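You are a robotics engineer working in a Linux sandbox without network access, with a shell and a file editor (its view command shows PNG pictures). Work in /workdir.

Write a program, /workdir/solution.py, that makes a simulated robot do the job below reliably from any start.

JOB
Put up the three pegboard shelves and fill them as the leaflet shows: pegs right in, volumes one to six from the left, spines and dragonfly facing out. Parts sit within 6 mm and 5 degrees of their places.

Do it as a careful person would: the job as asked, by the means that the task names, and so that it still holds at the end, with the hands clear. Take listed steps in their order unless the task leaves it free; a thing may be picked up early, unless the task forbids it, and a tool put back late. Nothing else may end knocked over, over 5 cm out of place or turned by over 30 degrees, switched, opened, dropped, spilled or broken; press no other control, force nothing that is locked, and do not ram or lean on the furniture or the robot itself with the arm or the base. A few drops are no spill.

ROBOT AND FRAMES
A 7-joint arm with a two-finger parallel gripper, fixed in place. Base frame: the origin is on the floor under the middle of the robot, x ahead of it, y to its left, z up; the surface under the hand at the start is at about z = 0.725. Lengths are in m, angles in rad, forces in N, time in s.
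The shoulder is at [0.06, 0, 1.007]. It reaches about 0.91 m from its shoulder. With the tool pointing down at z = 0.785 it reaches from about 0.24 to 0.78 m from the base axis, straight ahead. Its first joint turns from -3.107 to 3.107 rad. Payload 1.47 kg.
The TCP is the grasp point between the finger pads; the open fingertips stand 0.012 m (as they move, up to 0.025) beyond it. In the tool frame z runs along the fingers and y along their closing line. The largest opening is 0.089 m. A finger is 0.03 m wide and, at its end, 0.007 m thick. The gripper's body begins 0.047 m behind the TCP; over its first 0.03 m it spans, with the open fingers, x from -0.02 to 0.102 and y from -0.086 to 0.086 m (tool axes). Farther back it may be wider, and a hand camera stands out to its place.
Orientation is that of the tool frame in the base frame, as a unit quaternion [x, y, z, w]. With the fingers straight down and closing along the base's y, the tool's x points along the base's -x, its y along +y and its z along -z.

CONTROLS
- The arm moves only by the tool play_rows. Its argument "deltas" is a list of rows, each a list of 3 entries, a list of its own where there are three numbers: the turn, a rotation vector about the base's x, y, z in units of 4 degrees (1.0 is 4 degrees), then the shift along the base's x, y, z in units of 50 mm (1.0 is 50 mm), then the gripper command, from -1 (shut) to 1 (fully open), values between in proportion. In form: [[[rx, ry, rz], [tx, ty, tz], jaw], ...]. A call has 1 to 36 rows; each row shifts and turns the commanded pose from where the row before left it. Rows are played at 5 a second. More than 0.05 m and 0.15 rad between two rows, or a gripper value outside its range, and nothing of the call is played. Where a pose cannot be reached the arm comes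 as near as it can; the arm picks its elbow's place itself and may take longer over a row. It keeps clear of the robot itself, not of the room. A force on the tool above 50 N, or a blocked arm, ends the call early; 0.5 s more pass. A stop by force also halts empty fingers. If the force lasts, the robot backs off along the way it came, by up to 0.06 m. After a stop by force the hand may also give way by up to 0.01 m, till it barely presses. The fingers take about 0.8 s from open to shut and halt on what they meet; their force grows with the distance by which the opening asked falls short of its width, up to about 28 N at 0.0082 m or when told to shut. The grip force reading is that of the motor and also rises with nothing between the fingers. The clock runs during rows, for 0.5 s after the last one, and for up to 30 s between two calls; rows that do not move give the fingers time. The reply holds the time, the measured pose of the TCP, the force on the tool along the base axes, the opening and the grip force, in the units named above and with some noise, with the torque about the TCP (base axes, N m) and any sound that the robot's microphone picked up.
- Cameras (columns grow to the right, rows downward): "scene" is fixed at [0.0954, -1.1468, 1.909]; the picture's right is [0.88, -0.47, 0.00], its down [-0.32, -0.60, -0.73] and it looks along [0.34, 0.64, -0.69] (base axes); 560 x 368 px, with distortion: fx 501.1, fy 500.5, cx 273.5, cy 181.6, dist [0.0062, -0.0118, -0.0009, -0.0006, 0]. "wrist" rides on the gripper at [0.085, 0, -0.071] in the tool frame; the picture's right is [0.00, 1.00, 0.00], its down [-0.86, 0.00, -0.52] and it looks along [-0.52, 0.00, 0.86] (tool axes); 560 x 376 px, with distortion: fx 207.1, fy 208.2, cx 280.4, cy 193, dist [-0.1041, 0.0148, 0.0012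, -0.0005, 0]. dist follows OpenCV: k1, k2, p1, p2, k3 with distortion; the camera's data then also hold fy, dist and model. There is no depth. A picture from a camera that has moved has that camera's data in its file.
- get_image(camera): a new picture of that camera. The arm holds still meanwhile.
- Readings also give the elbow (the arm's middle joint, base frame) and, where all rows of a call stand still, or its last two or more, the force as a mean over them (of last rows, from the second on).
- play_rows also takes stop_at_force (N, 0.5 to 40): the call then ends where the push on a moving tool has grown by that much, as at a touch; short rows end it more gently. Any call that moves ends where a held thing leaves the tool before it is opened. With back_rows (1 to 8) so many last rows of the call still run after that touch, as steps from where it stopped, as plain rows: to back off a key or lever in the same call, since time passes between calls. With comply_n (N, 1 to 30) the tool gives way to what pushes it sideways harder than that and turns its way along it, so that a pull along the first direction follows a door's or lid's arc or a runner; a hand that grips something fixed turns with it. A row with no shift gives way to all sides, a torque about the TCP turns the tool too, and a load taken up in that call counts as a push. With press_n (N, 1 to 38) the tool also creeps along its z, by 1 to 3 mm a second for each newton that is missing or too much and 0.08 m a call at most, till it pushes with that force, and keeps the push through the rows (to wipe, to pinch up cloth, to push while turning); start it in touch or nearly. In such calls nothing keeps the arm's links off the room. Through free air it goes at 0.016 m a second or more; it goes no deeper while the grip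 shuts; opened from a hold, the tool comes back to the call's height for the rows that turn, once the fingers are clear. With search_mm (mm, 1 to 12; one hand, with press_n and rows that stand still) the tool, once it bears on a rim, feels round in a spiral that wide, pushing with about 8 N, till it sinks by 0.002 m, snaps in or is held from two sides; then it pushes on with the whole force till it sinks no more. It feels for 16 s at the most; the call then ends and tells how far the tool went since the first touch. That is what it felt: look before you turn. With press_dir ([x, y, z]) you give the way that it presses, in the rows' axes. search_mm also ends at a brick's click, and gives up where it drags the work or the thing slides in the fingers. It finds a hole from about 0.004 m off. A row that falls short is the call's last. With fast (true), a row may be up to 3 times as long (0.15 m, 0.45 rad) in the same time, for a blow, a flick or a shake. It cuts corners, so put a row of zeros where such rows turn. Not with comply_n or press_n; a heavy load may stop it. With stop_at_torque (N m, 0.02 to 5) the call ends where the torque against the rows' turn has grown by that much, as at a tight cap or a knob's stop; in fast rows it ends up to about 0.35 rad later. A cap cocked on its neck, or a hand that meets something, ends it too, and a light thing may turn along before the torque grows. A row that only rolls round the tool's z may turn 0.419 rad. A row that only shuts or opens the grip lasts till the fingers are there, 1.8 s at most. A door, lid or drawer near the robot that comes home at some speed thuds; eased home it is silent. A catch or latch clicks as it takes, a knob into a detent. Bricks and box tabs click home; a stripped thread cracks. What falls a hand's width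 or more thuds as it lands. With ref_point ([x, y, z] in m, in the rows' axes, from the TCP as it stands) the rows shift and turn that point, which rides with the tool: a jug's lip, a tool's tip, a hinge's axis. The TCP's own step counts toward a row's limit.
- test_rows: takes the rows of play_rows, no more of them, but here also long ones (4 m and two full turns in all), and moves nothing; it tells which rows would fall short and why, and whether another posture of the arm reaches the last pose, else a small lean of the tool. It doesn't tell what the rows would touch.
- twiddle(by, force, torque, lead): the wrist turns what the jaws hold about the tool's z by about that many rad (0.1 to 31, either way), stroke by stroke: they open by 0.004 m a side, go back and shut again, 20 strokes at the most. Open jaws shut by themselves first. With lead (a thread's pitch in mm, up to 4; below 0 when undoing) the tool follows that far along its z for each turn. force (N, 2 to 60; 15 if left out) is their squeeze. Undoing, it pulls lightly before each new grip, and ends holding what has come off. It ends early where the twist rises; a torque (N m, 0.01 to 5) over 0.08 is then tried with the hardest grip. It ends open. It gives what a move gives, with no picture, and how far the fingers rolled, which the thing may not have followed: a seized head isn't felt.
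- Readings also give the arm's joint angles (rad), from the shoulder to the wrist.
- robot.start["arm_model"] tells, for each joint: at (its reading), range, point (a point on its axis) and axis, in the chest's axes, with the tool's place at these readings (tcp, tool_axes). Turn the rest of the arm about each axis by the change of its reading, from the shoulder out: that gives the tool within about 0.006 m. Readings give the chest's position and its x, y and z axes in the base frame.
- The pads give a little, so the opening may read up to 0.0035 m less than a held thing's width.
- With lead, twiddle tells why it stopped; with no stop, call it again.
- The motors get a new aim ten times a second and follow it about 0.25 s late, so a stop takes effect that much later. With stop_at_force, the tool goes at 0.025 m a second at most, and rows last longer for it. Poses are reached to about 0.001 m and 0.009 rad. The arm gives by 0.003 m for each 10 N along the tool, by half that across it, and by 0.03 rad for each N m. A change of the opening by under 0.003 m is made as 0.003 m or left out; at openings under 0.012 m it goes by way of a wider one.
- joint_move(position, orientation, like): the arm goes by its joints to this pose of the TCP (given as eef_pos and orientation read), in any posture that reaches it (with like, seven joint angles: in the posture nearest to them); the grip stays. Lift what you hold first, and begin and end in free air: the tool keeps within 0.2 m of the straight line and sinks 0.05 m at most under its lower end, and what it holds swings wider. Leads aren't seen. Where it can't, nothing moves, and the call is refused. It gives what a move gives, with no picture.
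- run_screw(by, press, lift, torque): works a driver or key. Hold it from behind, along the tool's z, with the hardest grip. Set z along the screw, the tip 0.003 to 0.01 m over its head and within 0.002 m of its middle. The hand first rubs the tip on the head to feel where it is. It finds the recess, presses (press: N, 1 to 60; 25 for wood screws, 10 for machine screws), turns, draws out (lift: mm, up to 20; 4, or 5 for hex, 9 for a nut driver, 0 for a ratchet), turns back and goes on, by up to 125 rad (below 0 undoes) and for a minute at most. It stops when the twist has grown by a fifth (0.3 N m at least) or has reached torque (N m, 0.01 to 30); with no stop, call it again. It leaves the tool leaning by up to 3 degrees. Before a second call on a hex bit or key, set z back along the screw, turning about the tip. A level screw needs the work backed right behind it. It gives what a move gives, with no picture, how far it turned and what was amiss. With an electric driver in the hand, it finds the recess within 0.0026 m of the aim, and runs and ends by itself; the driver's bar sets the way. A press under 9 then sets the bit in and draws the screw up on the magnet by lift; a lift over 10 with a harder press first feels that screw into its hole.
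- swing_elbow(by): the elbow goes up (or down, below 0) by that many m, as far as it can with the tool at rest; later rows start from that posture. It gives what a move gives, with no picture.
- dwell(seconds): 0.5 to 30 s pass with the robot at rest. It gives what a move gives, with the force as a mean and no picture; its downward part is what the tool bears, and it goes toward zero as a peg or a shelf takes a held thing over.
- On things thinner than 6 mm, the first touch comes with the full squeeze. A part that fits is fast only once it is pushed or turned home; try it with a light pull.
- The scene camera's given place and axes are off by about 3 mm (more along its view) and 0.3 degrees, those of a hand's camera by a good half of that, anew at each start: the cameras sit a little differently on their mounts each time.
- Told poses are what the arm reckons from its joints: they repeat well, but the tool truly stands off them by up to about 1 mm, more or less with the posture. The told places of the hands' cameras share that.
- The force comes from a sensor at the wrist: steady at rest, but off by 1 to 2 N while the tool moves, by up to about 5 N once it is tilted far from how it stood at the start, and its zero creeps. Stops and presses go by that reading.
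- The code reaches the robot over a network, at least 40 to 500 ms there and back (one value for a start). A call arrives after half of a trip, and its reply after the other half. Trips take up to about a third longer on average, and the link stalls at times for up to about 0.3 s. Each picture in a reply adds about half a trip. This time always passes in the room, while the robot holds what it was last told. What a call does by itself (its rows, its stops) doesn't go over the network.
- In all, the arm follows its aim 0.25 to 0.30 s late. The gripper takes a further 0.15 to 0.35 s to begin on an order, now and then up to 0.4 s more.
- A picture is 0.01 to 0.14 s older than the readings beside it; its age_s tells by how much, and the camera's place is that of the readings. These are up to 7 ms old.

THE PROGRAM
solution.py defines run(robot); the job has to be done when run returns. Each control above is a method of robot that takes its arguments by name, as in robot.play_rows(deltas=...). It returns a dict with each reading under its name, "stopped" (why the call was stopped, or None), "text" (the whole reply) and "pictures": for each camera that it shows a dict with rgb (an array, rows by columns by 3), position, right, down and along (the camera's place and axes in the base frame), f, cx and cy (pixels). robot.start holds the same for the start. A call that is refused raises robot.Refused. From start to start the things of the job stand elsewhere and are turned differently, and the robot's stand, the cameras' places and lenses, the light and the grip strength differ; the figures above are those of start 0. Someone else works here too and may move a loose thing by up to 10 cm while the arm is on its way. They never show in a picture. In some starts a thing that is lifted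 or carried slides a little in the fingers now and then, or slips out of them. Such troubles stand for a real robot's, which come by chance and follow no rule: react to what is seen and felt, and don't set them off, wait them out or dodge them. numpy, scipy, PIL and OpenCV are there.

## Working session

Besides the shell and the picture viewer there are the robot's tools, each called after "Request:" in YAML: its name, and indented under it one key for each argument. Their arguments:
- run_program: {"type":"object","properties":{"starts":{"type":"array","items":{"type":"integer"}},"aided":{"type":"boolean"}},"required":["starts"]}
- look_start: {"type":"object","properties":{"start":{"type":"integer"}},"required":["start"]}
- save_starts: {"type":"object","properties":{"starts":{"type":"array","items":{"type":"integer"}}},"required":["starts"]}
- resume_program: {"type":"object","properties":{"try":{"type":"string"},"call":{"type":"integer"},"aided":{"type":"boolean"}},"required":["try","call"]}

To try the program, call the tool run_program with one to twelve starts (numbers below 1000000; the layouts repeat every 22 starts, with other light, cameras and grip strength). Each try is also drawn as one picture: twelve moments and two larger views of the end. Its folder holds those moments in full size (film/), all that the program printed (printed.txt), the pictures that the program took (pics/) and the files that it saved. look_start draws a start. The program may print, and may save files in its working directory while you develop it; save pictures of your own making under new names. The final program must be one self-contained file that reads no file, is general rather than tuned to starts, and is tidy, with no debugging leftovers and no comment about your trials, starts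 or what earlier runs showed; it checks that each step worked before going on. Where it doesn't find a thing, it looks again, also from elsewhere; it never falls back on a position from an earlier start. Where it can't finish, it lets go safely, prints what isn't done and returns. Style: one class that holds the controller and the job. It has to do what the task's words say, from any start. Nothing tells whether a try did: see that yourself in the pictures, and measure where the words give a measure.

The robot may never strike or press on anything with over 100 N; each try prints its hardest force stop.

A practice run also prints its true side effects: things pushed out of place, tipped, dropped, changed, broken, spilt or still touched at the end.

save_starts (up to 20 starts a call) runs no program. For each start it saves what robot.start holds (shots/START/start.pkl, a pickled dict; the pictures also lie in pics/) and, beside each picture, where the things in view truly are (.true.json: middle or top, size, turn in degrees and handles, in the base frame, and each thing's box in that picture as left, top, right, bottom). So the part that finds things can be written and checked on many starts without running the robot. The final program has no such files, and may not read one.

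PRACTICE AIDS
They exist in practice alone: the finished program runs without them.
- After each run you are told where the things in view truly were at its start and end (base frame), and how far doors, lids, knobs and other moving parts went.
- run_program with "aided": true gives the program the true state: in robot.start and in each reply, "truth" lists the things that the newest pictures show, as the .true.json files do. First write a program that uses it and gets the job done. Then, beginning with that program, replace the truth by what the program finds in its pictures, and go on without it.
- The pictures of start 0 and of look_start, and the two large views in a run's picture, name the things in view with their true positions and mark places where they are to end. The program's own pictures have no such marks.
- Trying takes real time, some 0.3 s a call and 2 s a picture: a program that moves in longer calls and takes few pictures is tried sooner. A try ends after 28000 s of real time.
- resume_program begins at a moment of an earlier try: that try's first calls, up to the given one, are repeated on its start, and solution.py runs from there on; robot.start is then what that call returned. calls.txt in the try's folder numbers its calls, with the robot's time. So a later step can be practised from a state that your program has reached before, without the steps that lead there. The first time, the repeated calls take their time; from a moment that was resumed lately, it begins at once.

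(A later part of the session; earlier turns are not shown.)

```bash
cd /workdir && cat src/a_head.py
```

```text
"""Puts up three pegboard shelves and fills them as the leaflet shows.

Everything is found with the wrist camera by fitting edge models of the parts.
Motions are planned against a world of boxes, and each step is checked by eye
or by touch before the next one begins.

A pose is a 4x4 matrix. A box is a pose whose last row holds its half sizes.
A part's own frame lies at its middle and matches the pegboard's frame when
the part is in its place: x into the pegboard, y to the left, z up.
"""
import functools
import heapq
import itertools
from types import SimpleNamespace as Record

import cv2
import numpy as np
from scipy.optimize import linear_sum_assignment, linprog
from scipy.spatial.transform import Rotation

MM = 0.001
DEG = np.pi / 180
TABLE = 0.725
TABLE_EDGE = -0.618
CELL = 0.002
VOXEL = 0.004
OPENING = 0.0889
CRUISE = 0.93
PAD = 0.009
LEVER = 0.3
SAG = 2 * DEG
WRIST = 0.275
EASY_REACH = 0.665
FULL_REACH = 0.72
ARM_MARGIN = 0.008
EX, EY, EZ = np.eye(3)
AXES = EX, EY, EZ, -EX, -EY, -EZ


def unit(v):
    return v / (np.linalg.norm(v, axis=-1, keepdims=True) + 1e-12)


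def shift(x=0.0, y=0.0, z=0.0):
    T = np.eye(4)
    T[:3, 3] = x if np.ndim(x) else (x, y, z)
    return T


def turn(rotvec):
    T = np.eye(4)
    T[:3, :3] = Rotation.from_rotvec(rotvec).as_matrix()
    return T


def inverse(T):
    out = np.eye(4)
    out[:3, :3] = T[:3, :3].T
    out[:3, 3] = -T[:3, :3].T @ T[:3, 3]
    return out


def twisted(T, twist):
    """The pose shifted by twist[:3] and turned about its origin by twist[3:]."""
    out = turn(twist[3:]) @ T
    out[:3, 3] = T[:3, 3] + twist[:3]
    return out


def twist_between(A, B):
    return np.r_[B[:3, 3] - A[:3, 3], Rotation.from_matrix(B[:3, :3] @ A[:3, :3].T).as_rotvec()]


def carried(T, points):
    return points @ T[:3, :3].T + T[:3, 3]


def heading(T):
    return np.arctan2(T[1, 0], T[0, 0])


def slant(tilt, yaw=0.0):
    """The tool leaning from straight down toward the yaw, camera on the far side."""
    return turn(EZ * yaw) @ turn(-EY * tilt) @ np.diag([1.0, -1.0, -1.0, 1.0])


def attitude(down):
    """The least turn that makes a direction point down."""
    axis = np.cross(down, -EZ)
    return turn((unit(axis) if axis.any() else EX) * np.arccos(-unit(down)[2]))


def moved(T, x=0.0, y=0.0, z=0.0):
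    return shift(x, y, z) @ T


def raised(T, height):
    """The pose, lifted to the height if it is lower."""
    return moved(T, z=max(0.0, height - T[2, 3]))


def boxes_mm(*spans):
    """Boxes from rows of x0, x1, y0, y1, z0, z1 in mm."""
    spans = np.array(spans, float).reshape(-1, 3, 2) * MM
    out = np.tile(np.eye(4), (len(spans), 1, 1))
    out[:, :3, 3] = spans.mean(2)
    out[:, 3, :3] = np.abs(np.diff(spans)[..., 0]) / 2
    return out


def posed(T, boxes):
    """The boxes carried to a pose, or to each of a stack of poses."""
    T = T[..., None, :, :]
    out = np.empty(np.broadcast_shapes(T.shape, boxes.shape))
    out[..., :3, :] = T[..., :3, :3] @ boxes[..., :3, :]
    out[..., :3, 3] += T[..., :3, 3]
    out[..., 3, :] = boxes[..., 3, :]
    return out


def corners(box):
    return carried(box, np.array(list(itertools.product((-1, 1), repeat=3))) * box[3, :3])


def box_gaps(first, second, far=0.05):
    """For each box of second, its least distance from the boxes of first, up to far."""
    first = first.reshape(-1, 4, 4)
    offset = np.einsum('bji,abj->abi', second[:, :3, :3], first[:, None, :3, 3] - second[:, :3, 3])
    rough = np.linalg.norm(np.maximum(np.abs(offset) - second[:, 3, :3], 0), axis=2)
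    a, b = np.nonzero(rough - np.linalg.norm(first[:, 3, :3], axis=1)[:, None] < far)
    t, ha, hb = offset[a, b], first[a, 3, :3], second[b, 3, :3]
    R = second[b, :3, :3].transpose(0, 2, 1) @ first[a, :3, :3]
    A = np.abs(R)
    along_b = np.abs(t) - hb - np.einsum('nij,nj->ni', A, ha)
    along_a = np.abs(np.einsum('nij,ni->nj', R, t)) - ha - np.einsum('nij,ni->nj', A, hb)
    u, v = [1, 2, 0], [2, 0, 1]
    across = (np.abs(t[:, v, None] * R[:, u] - t[:, u, None] * R[:, v])
              - hb[:, u, None] * A[:, v] - hb[:, v, None] * A[:, u]
              - ha[:, None, u] * A[:, :, v] - ha[:, None, v] * A[:, :, u])
    gap = np.where(A < 0.9999, across / np.sqrt(np.maximum(1 - R * R, 1e-6)), -1).max((1, 2), initial=-1)
    for along in (along_a, along_b):
        apart = np.linalg.norm(np.maximum(along, 0), axis=1)
        gap = np.maximum(gap, np.where(apart > 0, apart, along.max(1, initial=-1)))
    out = np.full(len(second), far)
    np.minimum.at(out, b, gap)
    return out


def sight(eye, points, boxes):
    """What share of the way from the eye to each of the points is free of the boxes."""
    origin = np.einsum('bji,bj->bi', boxes[:, :3, :3], eye - boxes[:, :3, 3])[:, None]
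    ray = (points - eye) @ boxes[:, :3, :3] + 1e-12
    reach = boxes[:, None, 3, :3] / np.abs(ray)
    enter, leave = (-origin / ray - reach).max(2), (-origin / ray + reach).min(2)
    return np.where((enter < leave) & (enter > 0), enter, 1).min(0, initial=1)


def edge(a, b, n1, n2, smooth=False, step=6.0):
    """Samples of an edge given in mm: point, direction, two face normals, smoothness."""
    a, b = np.array(a, float), np.array(b, float)
    count = max(1, int(round(np.linalg.norm(b - a) / step)))
    points = a + (np.arange(count)[:, None] + 0.5) / count * (b - a)
    return np.c_[points * MM, np.tile(np.r_[unit(b - a), n1, n2, smooth], (count, 1))]


def showing(edges, toward, least):
    """Which edge samples show from the given directions, and along which lines they then run."""
    first, second, smooth = (edges[:, 6:9] * toward).sum(1), (edges[:, 9:12] * toward).sum(1), edges[:, 12] > 0
    contour = unit(np.cross(edges[:, 6:9] + edges[:, 9:12], toward))
    return (np.where(smooth, first * second < 0, np.maximum(first, second) > least),
            np.where(smooth[:, None], contour, edges[:, 3:6]))


def outline(points, normal, step=6.0):
    """Edge samples of a closed figure drawn on a face."""
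    return np.vstack([edge(a, b, normal, normal, step=step) for a, b in zip(points, np.roll(points, -1, 0))])


def prism(profile, depth, step=6.0):
    """Edge samples of a profile (y, z; anticlockwise) drawn out along x."""
    ring = np.c_[np.zeros(len(profile)), profile]
    following = np.roll(ring, -1, 0)
    normals = unit(np.cross(following - ring, EX))
    end, parts = EX * depth / 2, []
    for a, b, n, before in zip(ring, following, normals, np.roll(normals, 1, 0)):
        parts.append(edge(a - end, a + end, n, before, n @ before > 0.9, step))
        parts += [edge(a + side * end, b + side * end, n, side * EX, step=step) for side in (-1, 1)]
    return np.vstack(parts)


def cuboid(x, y, z, step=6.0):
    return prism(np.array([(-y, -z), (y, -z), (y, z), (-y, z)]) / 2, x, step)


def lathe(profile, sides=24, step=4.0):
    """Edge samples of a profile (radius, z; from the foot up) turned about z."""
    profile = np.array(profile, float)
    slopes = unit(np.diff(profile, axis=0))
    half, parts = np.pi / sides, []

    def at(angle, radius, z):
        return np.array([radius * np.cos(angle), radius * np.sin(angle), z])

    for angle, k in itertools.product(np.arange(sides) * 2 * half, range(1, len(slopes))):
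        (dr0, dz0), (dr, dz) = slopes[k - 1], slopes[k]
        parts.append(edge(at(angle - half, *profile[k]), at(angle + half, *profile[k]),
                          at(angle, dz0, -dr0), at(angle, dz, -dr), dr0 * dr + dz0 * dz > 0.7, 20))
        if abs(dz) > 0.1:
            parts.append(edge(at(angle, *profile[k]), at(angle, *profile[k + 1]),
                              at(angle - half, dz, -dr), at(angle + half, dz, -dr), True, step))
    return np.vstack(parts)


def circle(radius, count):
    angles = np.arange(count) * 2 * np.pi / count
    return radius * np.c_[np.cos(angles), np.sin(angles)]


def grid_mm(xs, ys, zs):
    return np.array(list(itertools.product(xs, ys, zs)), float) * MM


def mark(xs, ys, zs, plain_zs, normal, contrast):
    """A print on a face: points on it, points beside it, the face's normal, and by how much the print is lighter."""
    return grid_mm(xs, ys, zs), grid_mm(xs, ys, plain_zs), normal, contrast


def part_kind(size, edges, patches, top=None, yaws=(0,), slack=(6, 5), rest=None, height=None, marks=()):
    """A kind of part, given in mm and degrees.

    patches: surface points and their normal, by name, for colour checks.
    marks: the prints that tell which way round it is.
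    top: height, length and width of the rectangle that it shows from above.
    yaws, slack: the turns to try at a spot, and the range of the fit from each.
    rest, height: its attitude and the height of its middle as it is handed out.
    """
    x, y, z = np.array(size) / 2
    return Record(half=np.array([x, y, z]) * MM, box=boxes_mm((-x, x, -y, y, -z, z)), edges=edges, patches=patches,
                  top=top and np.array(top) * MM, yaws=np.array(yaws) * DEG, slack=(slack[0] * MM, slack[1] * DEG),
                  rest=np.eye(4) if rest is None else rest, height=(height or z) * MM, marks=marks)


def board_kind(length, groove):
    notch = [(-11, -8), (-6, -3), (6, -3), (11, -8)]
    profile = [(y + dy, z) for y in (-groove, groove) for dy, z in notch]
    profile += [(length / 2, -8), (length / 2, 8), (-length / 2, 8), (-length / 2, -8)]
    return part_kind((105, length, 16), prism(np.array(profile, float), 105, 8),
                     {'body': (grid_mm([-52], range(-60, 61, 15), [2]), -EX)}, top=(111, length, 16), yaws=(0, 180),
                     slack=(6, 2), rest=turn(-EZ * np.pi / 2) @ turn(EY * np.pi / 2), height=58.5)


def book_edges():
    """The covers, which are open at the fore-edge, and the three faces of the page block."""
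    covers = cuboid(90, 22, 130, 8)
    parts = [covers[(covers[:, 0] < 0.0449) | (np.abs(covers[:, 4]) < 0.5)]]
    for s in (-1, 1):
        parts += [edge((-42.5, y, 63 * s), (43, y, 63 * s), s * EZ, s * EZ, step=5) for y in (-9, 9)]
        parts += [edge((-42.5, -8, 63 * s), (-42.5, 8, 63 * s), s * EZ, s * EZ, step=2.5),
                  edge((43, -8, 63 * s), (43, 8, 63 * s), s * EZ, EX, step=2),
                  edge((43, 9 * s, -63), (43, 9 * s, 63), EX, EX, step=8)]
    return np.vstack(parts)


QUARTER = np.linspace(0, np.pi / 2, 15)
CORE = grid_mm((-6, 0, 6), (-6, 0, 6), [0])
KINDS = {
    'peg': part_kind(
        (147, 19, 19), lathe([(0, -73.5), (7.3, -73.5), (9.5, -70), (9.5, 70), (7.3, 73.5), (0, 73.5)],
                             step=8)[:, [2, 0, 1, 5, 3, 4, 8, 6, 7, 11, 9, 10, 12]],
        {'body': (grid_mm(range(-60, 61, 15), [0], [0]), None)}, top=(21, 147, 19), slack=(6, 3), height=21),
    'short board': board_kind(150, 40),
    'long board': board_kind(290, 120),
    'book': part_kind(
        (90, 22, 130),
        book_edges(),
        {'body': (grid_mm(range(-35, 36, 10), (-3, 3), [63]), EZ),
         'left': (grid_mm((-35, -20, 20, 35), [11], (-20, 0, 45, 55)), EY),
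         'right': (grid_mm((-35, -20, 20, 35), [-11], (-20, 0, 45, 55)), -EY),
         'spine': (grid_mm([-45], (-4, 0, 4), range(-30, 56, 8)), -EX),
         'pages': (grid_mm([43], (-4, 0, 4), range(-30, 56, 8)), EX)}, top=(128, 86, 19),
        marks=(mark([-45], (-3, 0, 3), (32, 36, 40, 44, -52, -55, -58), (-32, -36, -40, -44, 52, 55, 58), -EX, 0.2),
               mark(range(-26, 27, 3), [-11], (28, 30, 32), (0, 42, 46), -EY, 0.12))),
    'bookend': part_kind(
        (48, 40, 80), prism(np.vstack([(-20, -40), np.c_[40 * np.cos(QUARTER) - 20, 80 * np.sin(QUARTER) - 40]]), 48, 5),
        {'body': (np.vstack([CORE * 2 - (0, 0.002, z) for z in (0, 0.02)]), None)},
        yaws=range(0, 360, 30), slack=(14, 17)),
    'frame': part_kind(
        (22, 68, 88),
        np.vstack([cuboid(22, 68, 88, 5),
                   outline([(-11, -27.5, -37.5), (-11, 27.5, -37.5), (-11, 27.5, 37.5), (-11, -27.5, 37.5)], -EX)]),
        {'body': (grid_mm((-4, 4), range(-24, 25, 12), [44]), EZ)}, top=(88, 68, 22), yaws=(90, 270),
        marks=(mark([-11], (-14, -11, -8, 8, 11, 14), (2, 4, 8, 10), (-8, -6, 19, 21), -EX, -0.1),)),
    'vase': part_kind(
        (46, 46, 95), lathe([(0, -47.5), (16.5, -47.5), (22.7, -34), (23, -10), (10.7, 22), (10.7, 43), (11.5, 47),
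                             (8, 47.5), (0, 0)]),
        {'body': (np.vstack([CORE * 2 - (0, 0, z) for z in (0.01, 0.025)]), None)}, slack=(16, 0)),
    'plant': part_kind(
        (49, 49, 80), lathe([(0, -40), (18.5, -40), (24.7, 10), (0, 10)]),
        {'body': (CORE * 2 - (0, 0, 0.025), None), 'leaves': (CORE + (0, 0, 0.028), None)}, slack=(16, 0)),
}


def grasp(point, tilt, yaw, width, cost):
    """A way to hold a part, given in mm and degrees: the tool's pose in the part's frame."""
    return Record(T=shift(np.array(point) * MM) @ slant(tilt * DEG, yaw * DEG), width=width * MM, cost=cost)


def lead(tilt):
    """How far, in mm, a finger's foremost corner stands ahead of the TCP."""
    return 24 * np.sin(tilt * DEG) + 15.5 * np.cos(tilt * DEG)


def board_grasps(offsets):
    """Holds by the front edge, with the fingers on the two faces."""
    return [Record(T=shift(x * MM, y * MM) @ turn(EZ * yaw * DEG) @ turn(EY * np.pi / 2) @ turn(EZ * roll * DEG),
                   width=0.016, cost=abs(yaw) / 40 + abs(y) / 25 + cost)
            for x, cost in ((-23, 0), (-37, 1.5)) for y in offsets for yaw in (0, 15, -15, 30, -30) for roll in (90, -90)]


# The holds with which a part can be put in its place.
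FINAL_GRASPS = {
    'peg': [grasp((-17, 0, 13), tilt, 0, 19, abs(tilt - 48) / 15) for tilt in (40, 48, 56)],
    'short board': board_grasps([0]),
    'long board': board_grasps([0, -20, 20, -40, 40]),
    'book': [grasp((-15 - lead(tilt), 0, z), tilt, 0, 22, abs(tilt - 25) / 40 + (z - 34) / 15)
             for tilt in (5, 18, 30, 45, 58) for z in (34, 46)],
    'bookend': [grasp((-17 * way, -1, z), tilt, 90 - 90 * way, 39, abs(tilt - 56) / 30 + (z + 6) / 15)
                for way in (1, -1) for tilt, z in ((45, -6), (56, -6), (68, -6), (45, 4), (56, 4), (68, 2), (75, 4))],
    'frame': [grasp((-5, 0, z), tilt, 0, 68, abs(tilt - 52) / 30 + z / 20) for tilt in (52, 62) for z in (2, 16)],
    'vase': [grasp((-4, 0, z), tilt, 0, 22, cost) for tilt, z, cost in ((50, 46, 0), (60, 42, 0.3), (72, 38, 0.8),
                                                                        (38, 48, 0.3))],
    'plant': [grasp((-7, 0, z), tilt, 0, 48, cost) for tilt, z, cost in ((55, 0, 0), (65, -2, 0.3), (42, 2, 0.3))],
}
# Where else a part may be pinched: the fingers' closing line, the width along it, and the pads' middle with its cost.
PINCHES = {
    'peg': [(EY, 19, {(0, 0, 0): 0})],
    'short board': [(EZ, 16, {(0, 0, 0): 0, (-25, 0, 0): 0.5, (25, 0, 0): 0.5, (0, -50, 0): 1, (0, 50, 0): 1})],
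    'long board': [(EZ, 16, {(x, y, 0): abs(y) / 25 + 0.3 for x in (-20, 20) for y in (-30, 0, 30)})],
    'book': [(EY, 22, {(x, 0, z): abs(x) / 50 + {0: 0, 42: 0.6, 65: 3}[abs(z)]
                       for x in (-26, 0, 26) for z in (-42, 0, 42, 65)})],
    'bookend': [(EX, 48, {(0, -4, -12): 0, (0, -5, 8): 0.7}), (EY, 39, {(0, -1, -14): 0.7, (0, -2, 4): 2})],
    'frame': [(EY, 68, {(0, 0, 0): 0, (0, 0, 22): 0.4, (0, 0, -22): 0.4}),
              (EX, 22, {(0, 0, 0): 0, (0, 0, 22): 0.4, (0, -22, 22): 1, (0, 22, 22): 1})],
    'vase': [(EY, 23, {(0, 0, 39): 0.3}), (EY, 46, {(0, 0, -12): 0.6})],
    'plant': [(EY, 48, {(0, 0, -4): 0})],
}
# How far, in degrees and either way, the closing fingers may turn and tip a part that cannot be taken square.
# Only a book is thin enough to come square for sure, so the others are first set down again.
TWISTS = {'book': ((12, 0), (24, 0), (20, 12), (28, 22)), 'bookend': ((14, 0), (26, 0)), 'frame': ((12, 0), (24, 0))}
# Where a part is set down when the fingers have no room at its place, to be pushed home from there:
# mm toward the pegboard, mm along its own y, and the cost.
STANDOFFS = {'book': ((-34, 0, 3), (-42, 0, 4)), 'bookend': ((0, 30, 3), (-20, 30, 5))}
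# By how much the fingers open wider than a part: if there is room, and where there is little.
ROOMS = (0.016, 0.010, 0.006)
# Where, in turn, a peg's tip feels for its hole: to the left and up.
PECKS = np.vstack([(0, 0), circle(2.6, 4)[[3, 1, 0, 2]], circle(5, 10)]) * MM
# Turns about its own z that leave a part looking the same.
SYMMETRY = {'peg': 2, 'short board': 2, 'long board': 2, 'vase': 18, 'plant': 18}
# The directions that can point down when a part rests on a level surface.
STANCES = dict.fromkeys(KINDS, (-EZ, EZ, -EX, EX, -EY, EY)) | {
    'peg': (-EZ,), 'bookend': (-EZ, -EY, -EX, EX, unit(EY + 0.28 * EZ)), 'vase': (-EZ, EX, unit(EX + 0.2 * EZ)),
    'plant': (-EZ, unit(EX - 0.12 * EZ))}
# The stances by way of which a fallen part is stood up, by their cost.
STOPOVERS = {'book': {9: (EX, -EX), 18: (EZ,)}, 'frame': {9: (EX, EY, -EY), 18: (EZ, -EX)}, 'bookend': {9: (-EY, EX, -EX)}}
# The turns, in degrees, with which a thing may be put on a free spot, and their costs.
ANY_YAW = {yaw: abs(yaw) / 180 for yaw in range(-135, 181, 45)}
# The top edges of the pegboard's feet, against which a lying slab can be tipped up; x points over the foot.
KERBS = [shift(-0.162, y * MM, 0.008) @ turn(EZ * yaw * DEG) for y, yaw in ((135, -90), (95, 90), (-95, -90), (-135, 90))]
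# How the tool may lean and be rolled, in degrees, as it drags a thing by its top and as it shoves one by its rim.
DRAG_LEANS = ((0, 0), (20, 0), (0, 180), (20, 180), (40, 0), (55, 0), (48, 90), (48, -90), (68, 0), (60, 90), (60, -90))
SHOVE_LEANS = ((0, 0), (0, 180), (20, 0), (20, 180), (-25, 0), (-25, 180), (35, 0), (35, 180))
# The opening at which two fingertips move a lying slab, and the steps in which such a move is planned.
SPREAD = 0.046
STRIDE = 0.008
# Half turns that leave the box round a part as it is, and the parts whose outline they keep.
FLIPS = [np.eye(4)] + [turn(axis * np.pi) for axis in (EX, EY, EZ)]
SLABS = ('book', 'frame', 'short board', 'long board')
ROUND = ('vase', 'plant')
# The directions into which edges in space are sorted.
LINES = np.vstack([np.c_[circle(np.cos(rise * DEG), count), np.full(count, np.sin(rise * DEG))][:used]
                   for rise, count, used in ((0, 24, 12), (25, 14, 14), (52, 9, 9), (90, 1, 1))])
ALL_MOVES = np.diag([0.004] * 3 + [4 * DEG] * 3)
COVERS = {f'volume {k + 1}': np.log(colour) for k, colour in enumerate(
    ((45, 65, 125), (50, 95, 62), (145, 45, 45), (205, 195, 165), (35, 115, 115), (95, 62, 45)))}
PALE_VOLUME = 'volume 4'

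# The leaflet, step by step: name, kind, place of the middle in the pegboard's frame (mm), turn (degrees).
LEAFLET = (
    [(f'peg {k + 1}', 'peg', (-37.5, y, z), 0)
     for k, (y, z) in enumerate(((280, 165), (200, 165), (120, 85), (-120, 85), (-200, 245), (-280, 245)))]
    + [('long board', 'long board', (-53.5, 0, 97.5), 0), ('left board', 'short board', (-53.5, 240, 177.5), 0),
       ('right board', 'short board', (-53.5, -240, 257.5), 0), ('left bookend', 'bookend', (-53, 90, 145.5), 0)]
    + [(f'volume {k + 1}', 'book', (-53, 58 - 23.2 * k, 170.5), 0) for k in range(6)]
    + [('right bookend', 'bookend', (-53, -90, 145.5), 180), ('plant', 'plant', (-53.5, -240, 305.5), 0),
       ('frame', 'frame', (-38, 270, 229.5), 0), ('vase', 'vase', (-58.4, 200, 233), 0)])

HOLE_ROWS = 85 + 80 * np.arange(3)
HOLE_COLUMNS = 80 * np.arange(8) - 280
PEGBOARD_EDGES = np.vstack([outline(np.c_[np.zeros(12), circle(10.2, 12) + (y, z)], -EX)
                            for y in HOLE_COLUMNS for z in HOLE_ROWS])

# The fixed surroundings in the pegboard's frame: the pegboard, its two feet, the wall to its left
# with the window sill, the wall behind it, and the leaflet's easel.
FURNITURE = np.concatenate([
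    boxes_mm((0, 40, -320, 320, 0, 331), (-206, 0, 94, 136, 0, 8), (-206, 0, -136, -94, 0, 8),
             (-1500, 400, 494, 700, 0, 1200), (-1500, -375, 412, 500, 135, 195), (130, 400, -1200, 500, 0, 1200)),
    posed(shift(-0.125, 0, 0) @ turn(EY * 37 * DEG), boxes_mm((0, 120, -820, -315, 0, 330)))])
TABLE_TOP = boxes_mm((TABLE_EDGE / MM - 2, 400, -1500, 800, -125, 0))
# The room that parts may take up before they have been seen, and where a lost one may lie.
CLUTTER = boxes_mm((-620, 100, -600, 490, 0, 135))
LITTER = boxes_mm((-670, 0, -900, 490, 0, 35))
# What holds a peg or a board as it is handed out, in the part's frame.
HOLDERS = {'peg': boxes_mm((-47, -33, -27, 27, -21, -4), (33, 47, -27, 27, -21, -4)),
           'short board': boxes_mm(*[(26, 58.5, -17, 17, z, z + 13) for z in (-21, 8)]),
           'long board': boxes_mm(*[(26, 58.5, y - 17, y + 17, z, z + 13) for y in (-60, 60) for z in (-21, 8)])}
# Flat areas that have not the table's colour: the mat, and the floor beyond the table's front edge.
NOT_TABLE = boxes_mm((-620, 130, -1200, -508, 0, 3), (-1500, -612, -1200, 500, -2, 1))

# The robot's own stand, shoulder and post, and its links as (joint that carries it, joint at its origin,
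# joint axes that are its y and z, extent).
OWN_BASE = boxes_mm((-200, 190, -170, 170, 0, 745), (-30, 150, -90, 90, 745, 930), (-150, -65, 125, 215, 745, 1800))
ARM_LINKS = [(3, 3, 3, 4, (-60, 60, -100, 100, -60, 60)), (4, 4, 5, 4, (-52, 52, -52, 52, -330, -130)),
             (4, 4, 5, 4, (-48, 48, -92, 92, -130, 48)), (5, 4, 5, 6, (-122, 45, -48, 48, -70, 45))]
# How far, in m, a way through the air may be drawn up and in toward the robot.
DETOURS = ((0, 0), (0.03, 0.03), (0, 0.08), (0.07, 0.07), (0.03, 0.15), (0.12, 0.04), (0.12, 0.15), (0.2, 0.2))
# From where the table, a shelf and a single thing are looked at: degrees round them and from above.
TABLE_SIDES = ((-55, 35), (-55, 12), (0, 5), (55, 12), (55, 35), (0, 40))
SHELF_SIDES = ((-35, 30), (-20, 55), (0, 20), (20, 55), (35, 30))
CLOSE_SIDES = ((-50, 38), (0, 45), (50, 38))
SETBACKS = 30
HAND_MARGINS = np.array([1.5, 1.5, 2] * 2 + [4] * 8) * MM
CAMERA = np.array([0.085, 0, -0.071])


def hand_boxes(width):
    """The gripper in the tool frame at an opening: six finger boxes, then its body, then the camera."""
    w = width / MM / 2
    tip = np.interp(2 * w, (0, 22, 44, 66, 89), (25, 24.2, 22, 18, 12))
    wide = np.interp(2 * w, (0, 22, 44, 89), (50, 60, 70, 86))
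    fingers = [span for s in (-1, 1) for span in (
        (-15.5, 15.5, s * w, s * (w + 7.5), tip - 12, tip),
        (-15.5, 15.5, s * w, s * (w + 13), tip - 42, tip - 12),
        (-12, 12, s * (w + 1), s * (w + 20), -50, tip - 42))]
    return boxes_mm(*fingers, (-9, 9, -w - 33, w + 33, -60, tip - 55), (-9, 9, -wide, wide, -88, -52),
                    (-25, 25, -50, 50, -70, -47), (-37, 37, -50, 50, -155, -70), (-60, -37, -18, 18, -122, -84),
                    (-42, 42, -56, 42, -235, -155), (35, 90, -12, 12, -132, -95), (76, 107, -22, 22, -102, -66))


def foremost(T, way, width=0.0):
    """The middle of that part of the fingertips that leads as a tool turned like T goes one way, from the TCP."""
    tips = corners(boxes_mm((-15.5, 15.5, -7.5, 7.5, 0, 0))[0]) + EZ * (0.025 - 0.08 * width)
    tips = tips @ T[:3, :3].T
    return tips[tips @ way > (tips @ way).max() - 0.002].mean(0)


@functools.lru_cache(maxsize=None)
def downs(kind):
    """Directions in a part's frame that stand for all ways in which it can lean."""
    if kind == 'peg':
        return np.insert(circle(1, 48)[:13], 1, 0, axis=1)
    if kind in ROUND:
        return np.insert(circle(1, 36)[:19, ::-1], 0, 0, axis=1)
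    count = 500 if kind in SLABS else 220
    z, angle = np.linspace(-1, 1, count), np.arange(count) * np.pi * (3 - np.sqrt(5))
    found = np.c_[np.sqrt(1 - z * z)[:, None] * np.c_[np.cos(angle), np.sin(angle)], z]
    return found[(found[:, :2] >= 0).all(1)] if kind in SLABS else found


def body_gap(hold, kind):
    """How far the gripper's body stays off the box round the part that it holds."""
    return box_gaps(posed(hold.T, hand_boxes(hold.width)[7:]), KINDS[kind].box)[0]


@functools.lru_cache(maxsize=None)
def grasps(kind, final):
    """The final holds of a kind, or those and its pinches from all sides, each as deep as the gripper allows."""
    found = [hold for hold in FINAL_GRASPS[kind] if body_gap(hold, kind) > 0.003]
    for line, width, middles in () if final else PINCHES[kind]:
        for middle, angle, roll in itertools.product(middles, np.arange(0, 360, 15) * DEG, (0, np.pi)):
            T = shift(np.array(middle) * MM) @ turn(line * angle) @ turn(np.cross(EY, line) * np.pi / 2) @ turn(EZ * roll)
            holds = (Record(T=T @ shift(z=-PAD - back), width=width * MM, cost=middles[middle] + 15 * back)
                     for back in np.arange(0, 0.021 if middle != (0, 0, 0) or width > 30 else 0.04, 0.004))
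            found += itertools.islice((hold for hold in holds if body_gap(hold, kind) > 0.009), 1)
    return found


@functools.lru_cache(maxsize=None)
def scoops(kind):
    """The ways to take a lying slab by a free rim: one finger goes under the rim and lifts it before the two shut.

    up: the face that lies uppermost. entry: the tool's pose at the rim. lean: how the slab is moved by the lifting.
    """
    half, found = KINDS[kind].half, []
    thick = 2 * half.min()
    sides, overlaps = (0, -0.5, 0.5, -1, 1), (0.026, 0.019, 0.013)
    for up, into, side, overlap, roll in itertools.product(AXES, AXES, sides, overlaps, (1, -1)):
        if 2 * half @ np.abs(up) > thick or up @ into:
            continue
        across, hinge = np.cross(up, into), (into - up) * half
        aside = side * min(half @ np.abs(across) - 0.014, 0.05)
        rim = (-into - up) * half + across * aside
        T = shift(rim + up * thick / 2 + into * (overlap - 0.024))
        T[:3, :3] = np.c_[across * roll, up * roll, into]
        hold = Record(T=T, width=thick)
        for angle in np.arange(0, 41, 10) * DEG:
            lean = shift(hinge) @ turn(across * angle) @ shift(-hinge)
            width = (overlap - 0.003) * np.tan(angle) + thick / np.cos(angle)
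            entry = moved(lean @ T, rim - carried(lean, rim) + lean[:3, :3] @ up * (width - thick) / 2)
            found.append(Record(hold=hold, up=up, entry=entry, lean=lean, width=width,
                                cost=0.1 / overlap - 3.4 + 40 * abs(aside) + angle))
    return found
```

```bash
cd /workdir && cat src/b_init.py
```

```text
class ShelfJob:
    """The arm's controller, the eye and the job itself. A step that fails raises RuntimeError."""

    def __init__(self, robot):
        self.robot = robot
        self.random = np.random.default_rng(0)
        self.mount = np.eye(4)
        self.cast = np.zeros(3)
        self.masks = {}
        self.board = None
        self.fixed = np.concatenate([boxes_mm((190, 1200, -1500, 800, 600, TABLE / MM)), OWN_BASE])
        self.things = []
        self.stuck = set()
        self.held = None
        self.doubt = None
        self.parkings = 0
        self.jaw = 1.0
        self.read_arm(robot.start)
        self.note(robot.start)
        self.planned = self.q

    # -------------------------------------------------------------- kinematics

    def read_arm(self, start):
        model = start['arm_model']
        chest = np.eye(4)
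        chest[:3] = np.c_[np.transpose(start['chest axes']), start['chest position']]
        self.joints_at, self.limits = np.array(model['at']), np.array(model['range']).T
        self.points = carried(chest, np.array(model['point']))
        self.axes = unit(np.array(model['axis']) @ chest[:3, :3].T)
        self.screws = np.zeros((7, 4, 4))
        self.screws[:, :3, :3] = np.cross(np.eye(3), self.axes[:, None])
        self.screws[:, :3, 3] = np.cross(self.points, self.axes)
        self.tool_at = chest @ shift(model['tcp']) @ turn(
            Rotation.from_matrix(np.transpose(model['tool_axes'])).as_rotvec())
        links = []
        for _, origin, y, z, span in ARM_LINKS:
            frame = shift(self.points[origin])
            frame[:3, :3] = np.c_[np.cross(self.axes[y], self.axes[z]), self.axes[y], self.axes[z]]
            links.append(posed(frame, boxes_mm(span)))
        self.link_boxes = links

    def chain(self, q):
        """The motion of each link for a stack of postures."""
        angle = (np.atleast_2d(q) - self.joints_at).T[..., None, None]
        steps = (np.eye(4) + np.sin(angle) * self.screws[:, None]
                 + (1 - np.cos(angle)) * (self.screws @ self.screws)[:, None])
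        return np.array(list(itertools.accumulate(steps, np.matmul)))

    def tool_of(self, q):
        return self.chain(q)[6] @ self.tool_at

    def jacobian(self, q):
        links = self.chain(q)
        tool = links[6] @ self.tool_at
        axes = np.einsum('jnab,jb->nja', links[..., :3, :3], self.axes)
        points = np.einsum('jnab,jb->nja', links[..., :3, :3], self.points) + links[..., :3, 3].swapaxes(0, 1)
        return tool, np.concatenate([np.cross(axes, tool[:, None, :3, 3] - points), LEVER * axes], 2).swapaxes(1, 2)

    def solve(self, T, q, rounds):
        """Steps a stack of postures toward a tool pose by the least joint motion; tells which got there."""
        for _ in range(rounds + 1):
            tool, J = self.jacobian(q)
            miss = np.c_[T[:3, 3] - tool[:, :3, 3],
                         LEVER * Rotation.from_matrix(T[:3, :3] @ tool[:, :3, :3].swapaxes(1, 2)).as_rotvec()]
            there = np.linalg.norm(miss, axis=1) < 0.0005
            if there.all():
                break
            step = (J.swapaxes(1, 2) @ np.linalg.solve(J @ J.swapaxes(1, 2) + 1e-4 * np.eye(6), miss[..., None]))[..., 0]
            step *= np.minimum(1, 0.4 / (np.abs(step).max(1, keepdims=True) + 1e-9))
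            q = np.clip(q + step, self.limits[0] + 0.04, self.limits[1] - 0.04)
        return q, there

    def strain(self, q):
        """A cost for postures near a joint's end, near a singularity or with the elbow swung far out."""
        room = np.minimum(q - self.limits[0], self.limits[1] - q)
        weakest = np.linalg.svd(self.jacobian(q)[1], compute_uv=False)[:, -1]
        return (6 * np.maximum(0.35 - room, 0).sum(1) + 40 * np.maximum(0.075 - weakest, 0)
                + 0.8 * np.maximum(np.abs(q[:, 2]) - 0.6, 0) + 2 * np.maximum(-0.9 - q[:, 1], 0))

    def arm_boxes(self, q):
        links = self.chain(q)
        return np.concatenate([posed(links[entry[0]], box) for entry, box in zip(ARM_LINKS, self.link_boxes)], 1)

    # ------------------------------------------------------------------ motion

    def note(self, reply):
        self.T = shift(reply['eef_pos']) @ turn(Rotation.from_quat(reply['orientation']).as_rotvec())
        self.q = np.array(reply['joint angles'], float)
        self.force = np.array(reply['wrist_force'], float)  #D
        self.width = reply['gripper_width']
        self.stopped = reply['stopped']
        self.reply = reply  #D
        return reply

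    def row(self, twist=np.zeros(6)):
        return [(twist[3:] / (4 * DEG)).tolist(), (twist[:3] / 0.05).tolist(), self.jaw]

    def play(self, rows, **options):
        self.note(self.robot.play_rows(deltas=rows, **options))
        self.log('play', len(rows), options)  #D
        return not self.stopped

    def glide(self, path, step=0.03, **options):
        """Goes through the tool poses without a halt; false if something stopped the move."""
        poses = self.swept([self.T, *path], step)
        rows = [self.row(twist_between(a, b)) for a, b in zip(poses, poses[1:])]
        return all(self.play(rows[k:k + 36], **options) for k in range(0, len(rows), 36))

    def move(self, *path, **options):
        """Goes from one tool pose to the next in straight lines; false if something stopped the move."""
        return all(self.glide([goal], **options) for goal in path)

    def arrive(self, T, step=0.03):
        """Moves to a pose in free air and takes out what is left of the error."""
        def distance():
            return np.linalg.norm(twist_between(self.T, T) * (1, 1, 1, 0.1, 0.1, 0.1))

        if distance() > 0.003 and not self.move(T, step=step):
            return False
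        return distance() < 0.001 or self.move(twisted(self.T, 0.7 * twist_between(self.T, T)))

    def set_jaws(self, width):
        jaw = float(np.clip(2 * width / OPENING - 1, -1, 1))
        if jaw != self.jaw:
            self.jaw = jaw
            self.play([self.row()])
            for _ in range(2):
                if width > 0 and abs(self.width - width) > 0.003:
                    self.play([self.row()] * 2)

    def swing(self, q):
        """A joint move to a posture; false if it was refused or stopped."""
        T = self.tool_of(q)[0]
        try:
            self.note(self.robot.joint_move(position=T[:3, 3].tolist(), like=q.tolist(),
                                            orientation=Rotation.from_matrix(T[:3, :3]).as_quat().tolist()))
        except self.robot.Refused:
            self.log('refused', q.round(2), T[:3, 3].round(3))  #D
            return False
        self.log('swing', 'like', q.round(2), 'off', np.abs(q - self.q).max().round(2))  #D
        return not self.stopped

    def look(self):
        reply = self.robot.get_image(camera='wrist')
        self.truth = reply.get('truth')  #D
        self.audit()  #D
        return self.view_from(reply['pictures']['wrist'])

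    # --------------------------------------------------------------- clearance

    def world(self, *left_out):
        """All boxes but those of the given things, each with its thing's name if that may be set aside."""
        things = [thing for thing in self.things if thing.T is not None and thing is not self.held
                  and not any(thing is other for other in left_out)]
        return Record(boxes=np.concatenate([self.fixed] + [posed(thing.T, thing.shape.box) for thing in things]),
                      owners=[None] * len(self.fixed)
                      + [thing.name if thing.movable and thing.name not in self.stuck else None for thing in things])

    def inland(self, points):
        """How far points lie inside the table's front edge."""
        return carried(inverse(self.board), points)[..., 0] - TABLE_EDGE

    @staticmethod
    def swept(path, step=0.015):
        poses = [path[0]]
        for start, goal in zip(path, path[1:]):
            way = twist_between(start, goal)
            count = int(max(np.linalg.norm(way[:3]), np.linalg.norm(way[3:]) * LEVER) / step) + 1
            poses += [twisted(start, way * (k + 1) / count) for k in range(count)]
        return np.array(poses)

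    @staticmethod
    def judge(boxes, world, need=0.0):
        """What the boxes would touch (None stands for anything fixed), and a cost for near misses."""
        gaps = box_gaps(boxes, world.boxes, np.max(need) + 0.015) - need
        return {world.owners[k] for k in np.nonzero(gaps < 0)[0]}, float((1 - np.maximum(gaps, 0) / 0.015).sum())

    def hand_clash(self, path, width, world):
        hand = hand_boxes(width)
        hand[:, 3, :3] += HAND_MARGINS[:, None]
        return self.judge(posed(self.swept(path), hand), world)

    def airborne(self):
        """The hand and its load as boxes in the tool frame."""
        load = [posed(self.held.grip, self.held.shape.box)] if self.held else []
        return np.concatenate([hand_boxes(self.width)] + load)

    def follow(self, q, path):
        """The postures that rows along a path lead through, for a stack of first postures."""
        trail, fine = [], np.ones(len(q), bool)
        for T in self.swept(path, 0.03):
            before = q
            q, there = self.solve(T, q, 4)
            fine &= there & (np.abs(q - before).max(1) < 0.4)
            trail.append(q)
            if not fine.any():
                break
        return np.stack(trail, 1), fine

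    def trail_cost(self, trail, world):
        touched, near = self.judge(self.arm_boxes(trail), world, ARM_MARGIN)
        return touched, self.strain(trail).max() + 0.3 * near

    def postures(self, path, world, draws=40):
        """Postures at a path's first pose from which rows can follow it, as (blockers, cost, posture)."""
        key = max(path, key=lambda T: np.linalg.norm(carried(T, -0.25 * EZ) - self.points[1]))
        place = next(k for k, T in enumerate(path) if T is key)
        seeds = self.random.uniform([-0.7, -0.3, -0.5, 0.7, -2.9, -1.2, -2.5], [0.7, 0.8, 0.5, 2.0, 2.9, 2.0, 2.5],
                                    (draws, 7))
        seeds[::4, 4] *= 0.2
        seeds[:, 0] += np.arctan2(*(carried(key, -0.2 * EZ) - self.points[0])[1::-1])
        q, there = self.solve(key, np.vstack([self.q, self.planned, seeds]), 30)
        if not there.any():
            return []
        trail, fine = self.follow(q[there], path[place::-1])
        if not fine.any():
            return []
        trail, fine = self.follow(trail[fine, -1], path)
        trail, found = trail[fine], []
        for each in trail:
            touched, cost = self.trail_cost(each, world)
            if None not in touched:
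                found.append((touched, cost + 0.1 * np.abs(each[0] - self.q).sum(), each[0]))
        return sorted(found, key=lambda entry: 10 * len(entry[0]) + entry[1])

    @staticmethod
    def leeway(boxes, world, wanted):
        """The clearance to keep from each box of the world: as wanted, or less where the boxes are nearer already."""
        gaps = box_gaps(boxes, world.boxes)
        return np.minimum(wanted, np.minimum(0.7 * gaps, gaps - 0.001))

    def joint_line_clear(self, a, b, world, needs):
        line = np.linspace(a, b, int(np.abs(b - a).max() / 0.05) + 2)
        tools = self.tool_of(line)
        return not (self.held and self.inland(tools[:, :3, 3]).min() < needs.inland
                    or self.judge(posed(tools, self.airborne()), world, needs.hand)[0]
                    or self.judge(self.arm_boxes(line), world, needs.arm)[0])

    def joint_route(self, goal, world):
        """Postures that lead to the goal by clear straight lines in joint space, with a load over the table; or None."""
        ends = np.array([self.q, goal])
        needs = Record(hand=self.leeway(posed(self.tool_of(ends), self.airborne()), world, 0.025),
                       arm=self.leeway(self.arm_boxes(ends), world, 2 * ARM_MARGIN),
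                       inland=self.held and self.inland(self.tool_of(ends)[:, :3, 3]).min(initial=0.18) - 0.03)
        if self.joint_line_clear(*ends, world, needs):
            return [goal]
        for count in (1,) * 40 + (2,) * 80:
            share = np.linspace(0, 1, count + 2)[1:-1, None] if count == 1 else np.array([[0.1], [0.9]])
            vias = ends[0] + share * (ends[1] - ends[0]) + self.random.normal(0, 0.2, (count, 7))
            vias[:, 1] -= self.random.uniform(0.1, 0.8)
            vias[:, 3] += self.random.uniform(-0.4, 0.4)
            route = [self.q, *np.clip(vias, self.limits[0] + 0.15, self.limits[1] - 0.15), goal]
            if self.strain(np.array(route[1:-1])).max() < 3 and all(
                    self.joint_line_clear(a, b, world, needs) for a, b in zip(route, route[1:])):
                return route[1:]
        return None

    def next_leg(self, goal, world):
        """The part of the joint line to the goal that is asked for at once.

        The robot picks its own way and strays from a long leg, so the legs are the shorter the nearer a wall is.
        """
        way = goal - self.q
        ahead = self.q + np.outer(np.linspace(0, 1, 6), way / max(np.abs(way).max(), 1))
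        walls = world.boxes[world.boxes[:, 3, 2] > 0.55]
        room = box_gaps(posed(self.tool_of(ahead), self.airborne()), walls, 0.3).min(initial=0.3)
        way = way / max(np.ceil(np.abs(way).max() / np.interp(room, (0.1, 0.3), (0.3, 1.0))), 1)
        for share in (1, 0.7, 0.5):
            heights = self.tool_of(np.linspace(self.q, self.q + share * way, 9))[:, 2, 3]
            if heights.min() > heights[[0, -1]].min() - 0.035:
                break
        return self.q + share * way

    def travel(self, goal, world):
        """Goes to a posture by joint moves, with a new route wherever the arm takes up another posture than asked."""
        route, swerves = self.joint_route(goal, world), 0
        for _ in range(60):
            if not route or swerves > 2:
                break
            leg = self.next_leg(route[0], world)
            if not self.swing(leg):
                return False
            if np.abs(self.q - leg).max() > 0.25:
                route, swerves = self.joint_route(goal, world), swerves + 1
            elif np.allclose(leg, route[0]):
                route = route[1:]
        return np.allclose(self.T, self.tool_of(goal)[0], atol=0.02)

    def rows_cost(self, path, world):
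        """What it costs the arm to follow a path by rows from its present posture; infinite if it cannot."""
        trail, fine = self.follow(self.q[None], [self.T] + path)
        touched, cost = self.trail_cost(trail[0], world) if fine[0] else (True, 0)
        return np.inf if touched else cost

    def routes(self, A, B, boxes, world):
        """The arcs round the shoulder on which boxes on the tool get clear from one pose to another, lowest first."""
        centre = shift(*self.points[0, :2])
        bearings = [np.arctan2(*(T[:2, 3] - centre[:2, 3])[::-1]) for T in (A, B)]
        start, end = (turn(-EZ * bearing) @ inverse(centre) @ T for bearing, T in zip(bearings, (A, B)))
        ways = [twist_between(start, end)]
        angle = np.linalg.norm(ways[0][3:])
        if angle > 1.8:
            ways.append(np.r_[ways[0][:3], ways[0][3:] * (1 - 2 * np.pi / angle)])
        need = self.leeway(posed(np.array([A, B]), boxes), world, 0.03)
        count = 2 if np.linalg.norm(twist_between(A, B) * (1, 1, 1, LEVER, LEVER, LEVER)) < 0.15 else 8
        for (up, inward), way in itertools.product(DETOURS, ways):
            shares = np.arange(1, count + 1) / count
            route = [centre @ turn(EZ * np.interp(share, (0, 1), bearings))
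                     @ moved(twisted(start, way * share), -inward * bump, 0, up * bump)
                     for share, bump in zip(shares, np.minimum(1, 4 * np.minimum(shares, 1 - shares)))]
            if not self.judge(posed(self.swept([A] + route, 0.025), boxes), world, need)[0]:
                yield route

    def go_by_rows(self, path, around, limit):
        """Goes to a path's first pose by rows, if that is clear and leaves the arm fit for the rest."""
        world, best = self.world(), None
        for route in itertools.islice(self.routes(self.T, path[0], self.airborne(), world), 5):
            cost = max(self.rows_cost(route, world), self.rows_cost(route + path, around))
            if cost < limit:
                best, limit = route, cost - 0.5
                if cost < 1:
                    break
        if best is None:
            return False
        arrived = self.glide(best, 0.032 if self.held else 0.042)
        self.check_load()
        return arrived and self.rows_cost(path, around) < limit + 2.5

    def go_by_joints(self, path, around):
        """Goes to a path's first pose by joint moves, trying one sort of posture after another."""
        tried = []
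        for touched, cost, q in self.postures(path, around, 160):
            if touched or len(tried) > 3 or any(np.abs(q - other).max() < 0.5 for other in tried):
                continue
            tried.append(q)
            arrived = self.travel(q, self.world())
            self.check_load()
            if arrived and self.rows_cost(path, around) < cost + 1.5:
                return True
        return False

    def rise(self, height):
        """Lifts the tool, and draws it in where the arm would be too stretched; false if it cannot."""
        world, inward = self.world(), unit((self.points[1] - self.T[:3, 3]) * (1, 1, 0))
        need = np.minimum(self.leeway(posed(self.T, self.airborne()), world, 0.0), -0.002)
        for way in (EZ, unit(EZ + 0.5 * inward), unit(EZ + 1.5 * inward), inward):
            goal = moved(self.T, way * height)
            if (not self.judge(posed(self.swept([self.T, goal])[1:], self.airborne()), world, need)[0]
                    and self.rows_cost([goal], world) < 8):
                return self.move(goal, step=0.02)
        return False

    def go_to_start(self, path, thing=None):
        """Brings the tool to a path's first pose, in a posture from which rows can follow the path with the thing.

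        A load goes by rows if it can. Joint moves need more room, so where refused they begin and end higher up.
        """
        around, inward = self.world(thing), unit((self.points[1] - path[0][:3, 3]) * (1, 1, 0))
        if self.go_by_rows(path, around, 7 if self.held else 1) or self.go_by_joints(path, around):
            return
        for height, back in ((0.06, 0.02), (0.1, 0.08), (0.16, 0.02), (0.2, 0.1)):
            entry = [moved(path[0], height * EZ + back * inward)] + path
            if self.T[2, 3] < TABLE + 0.4:
                self.rise(0.06)
                self.check_load()
            if self.go_by_rows(path, around, 4):
                return
            if self.go_by_joints(entry, around) and self.move(path[0]):
                return
        self.check_load()
        raise RuntimeError('the arm found no way there')
```

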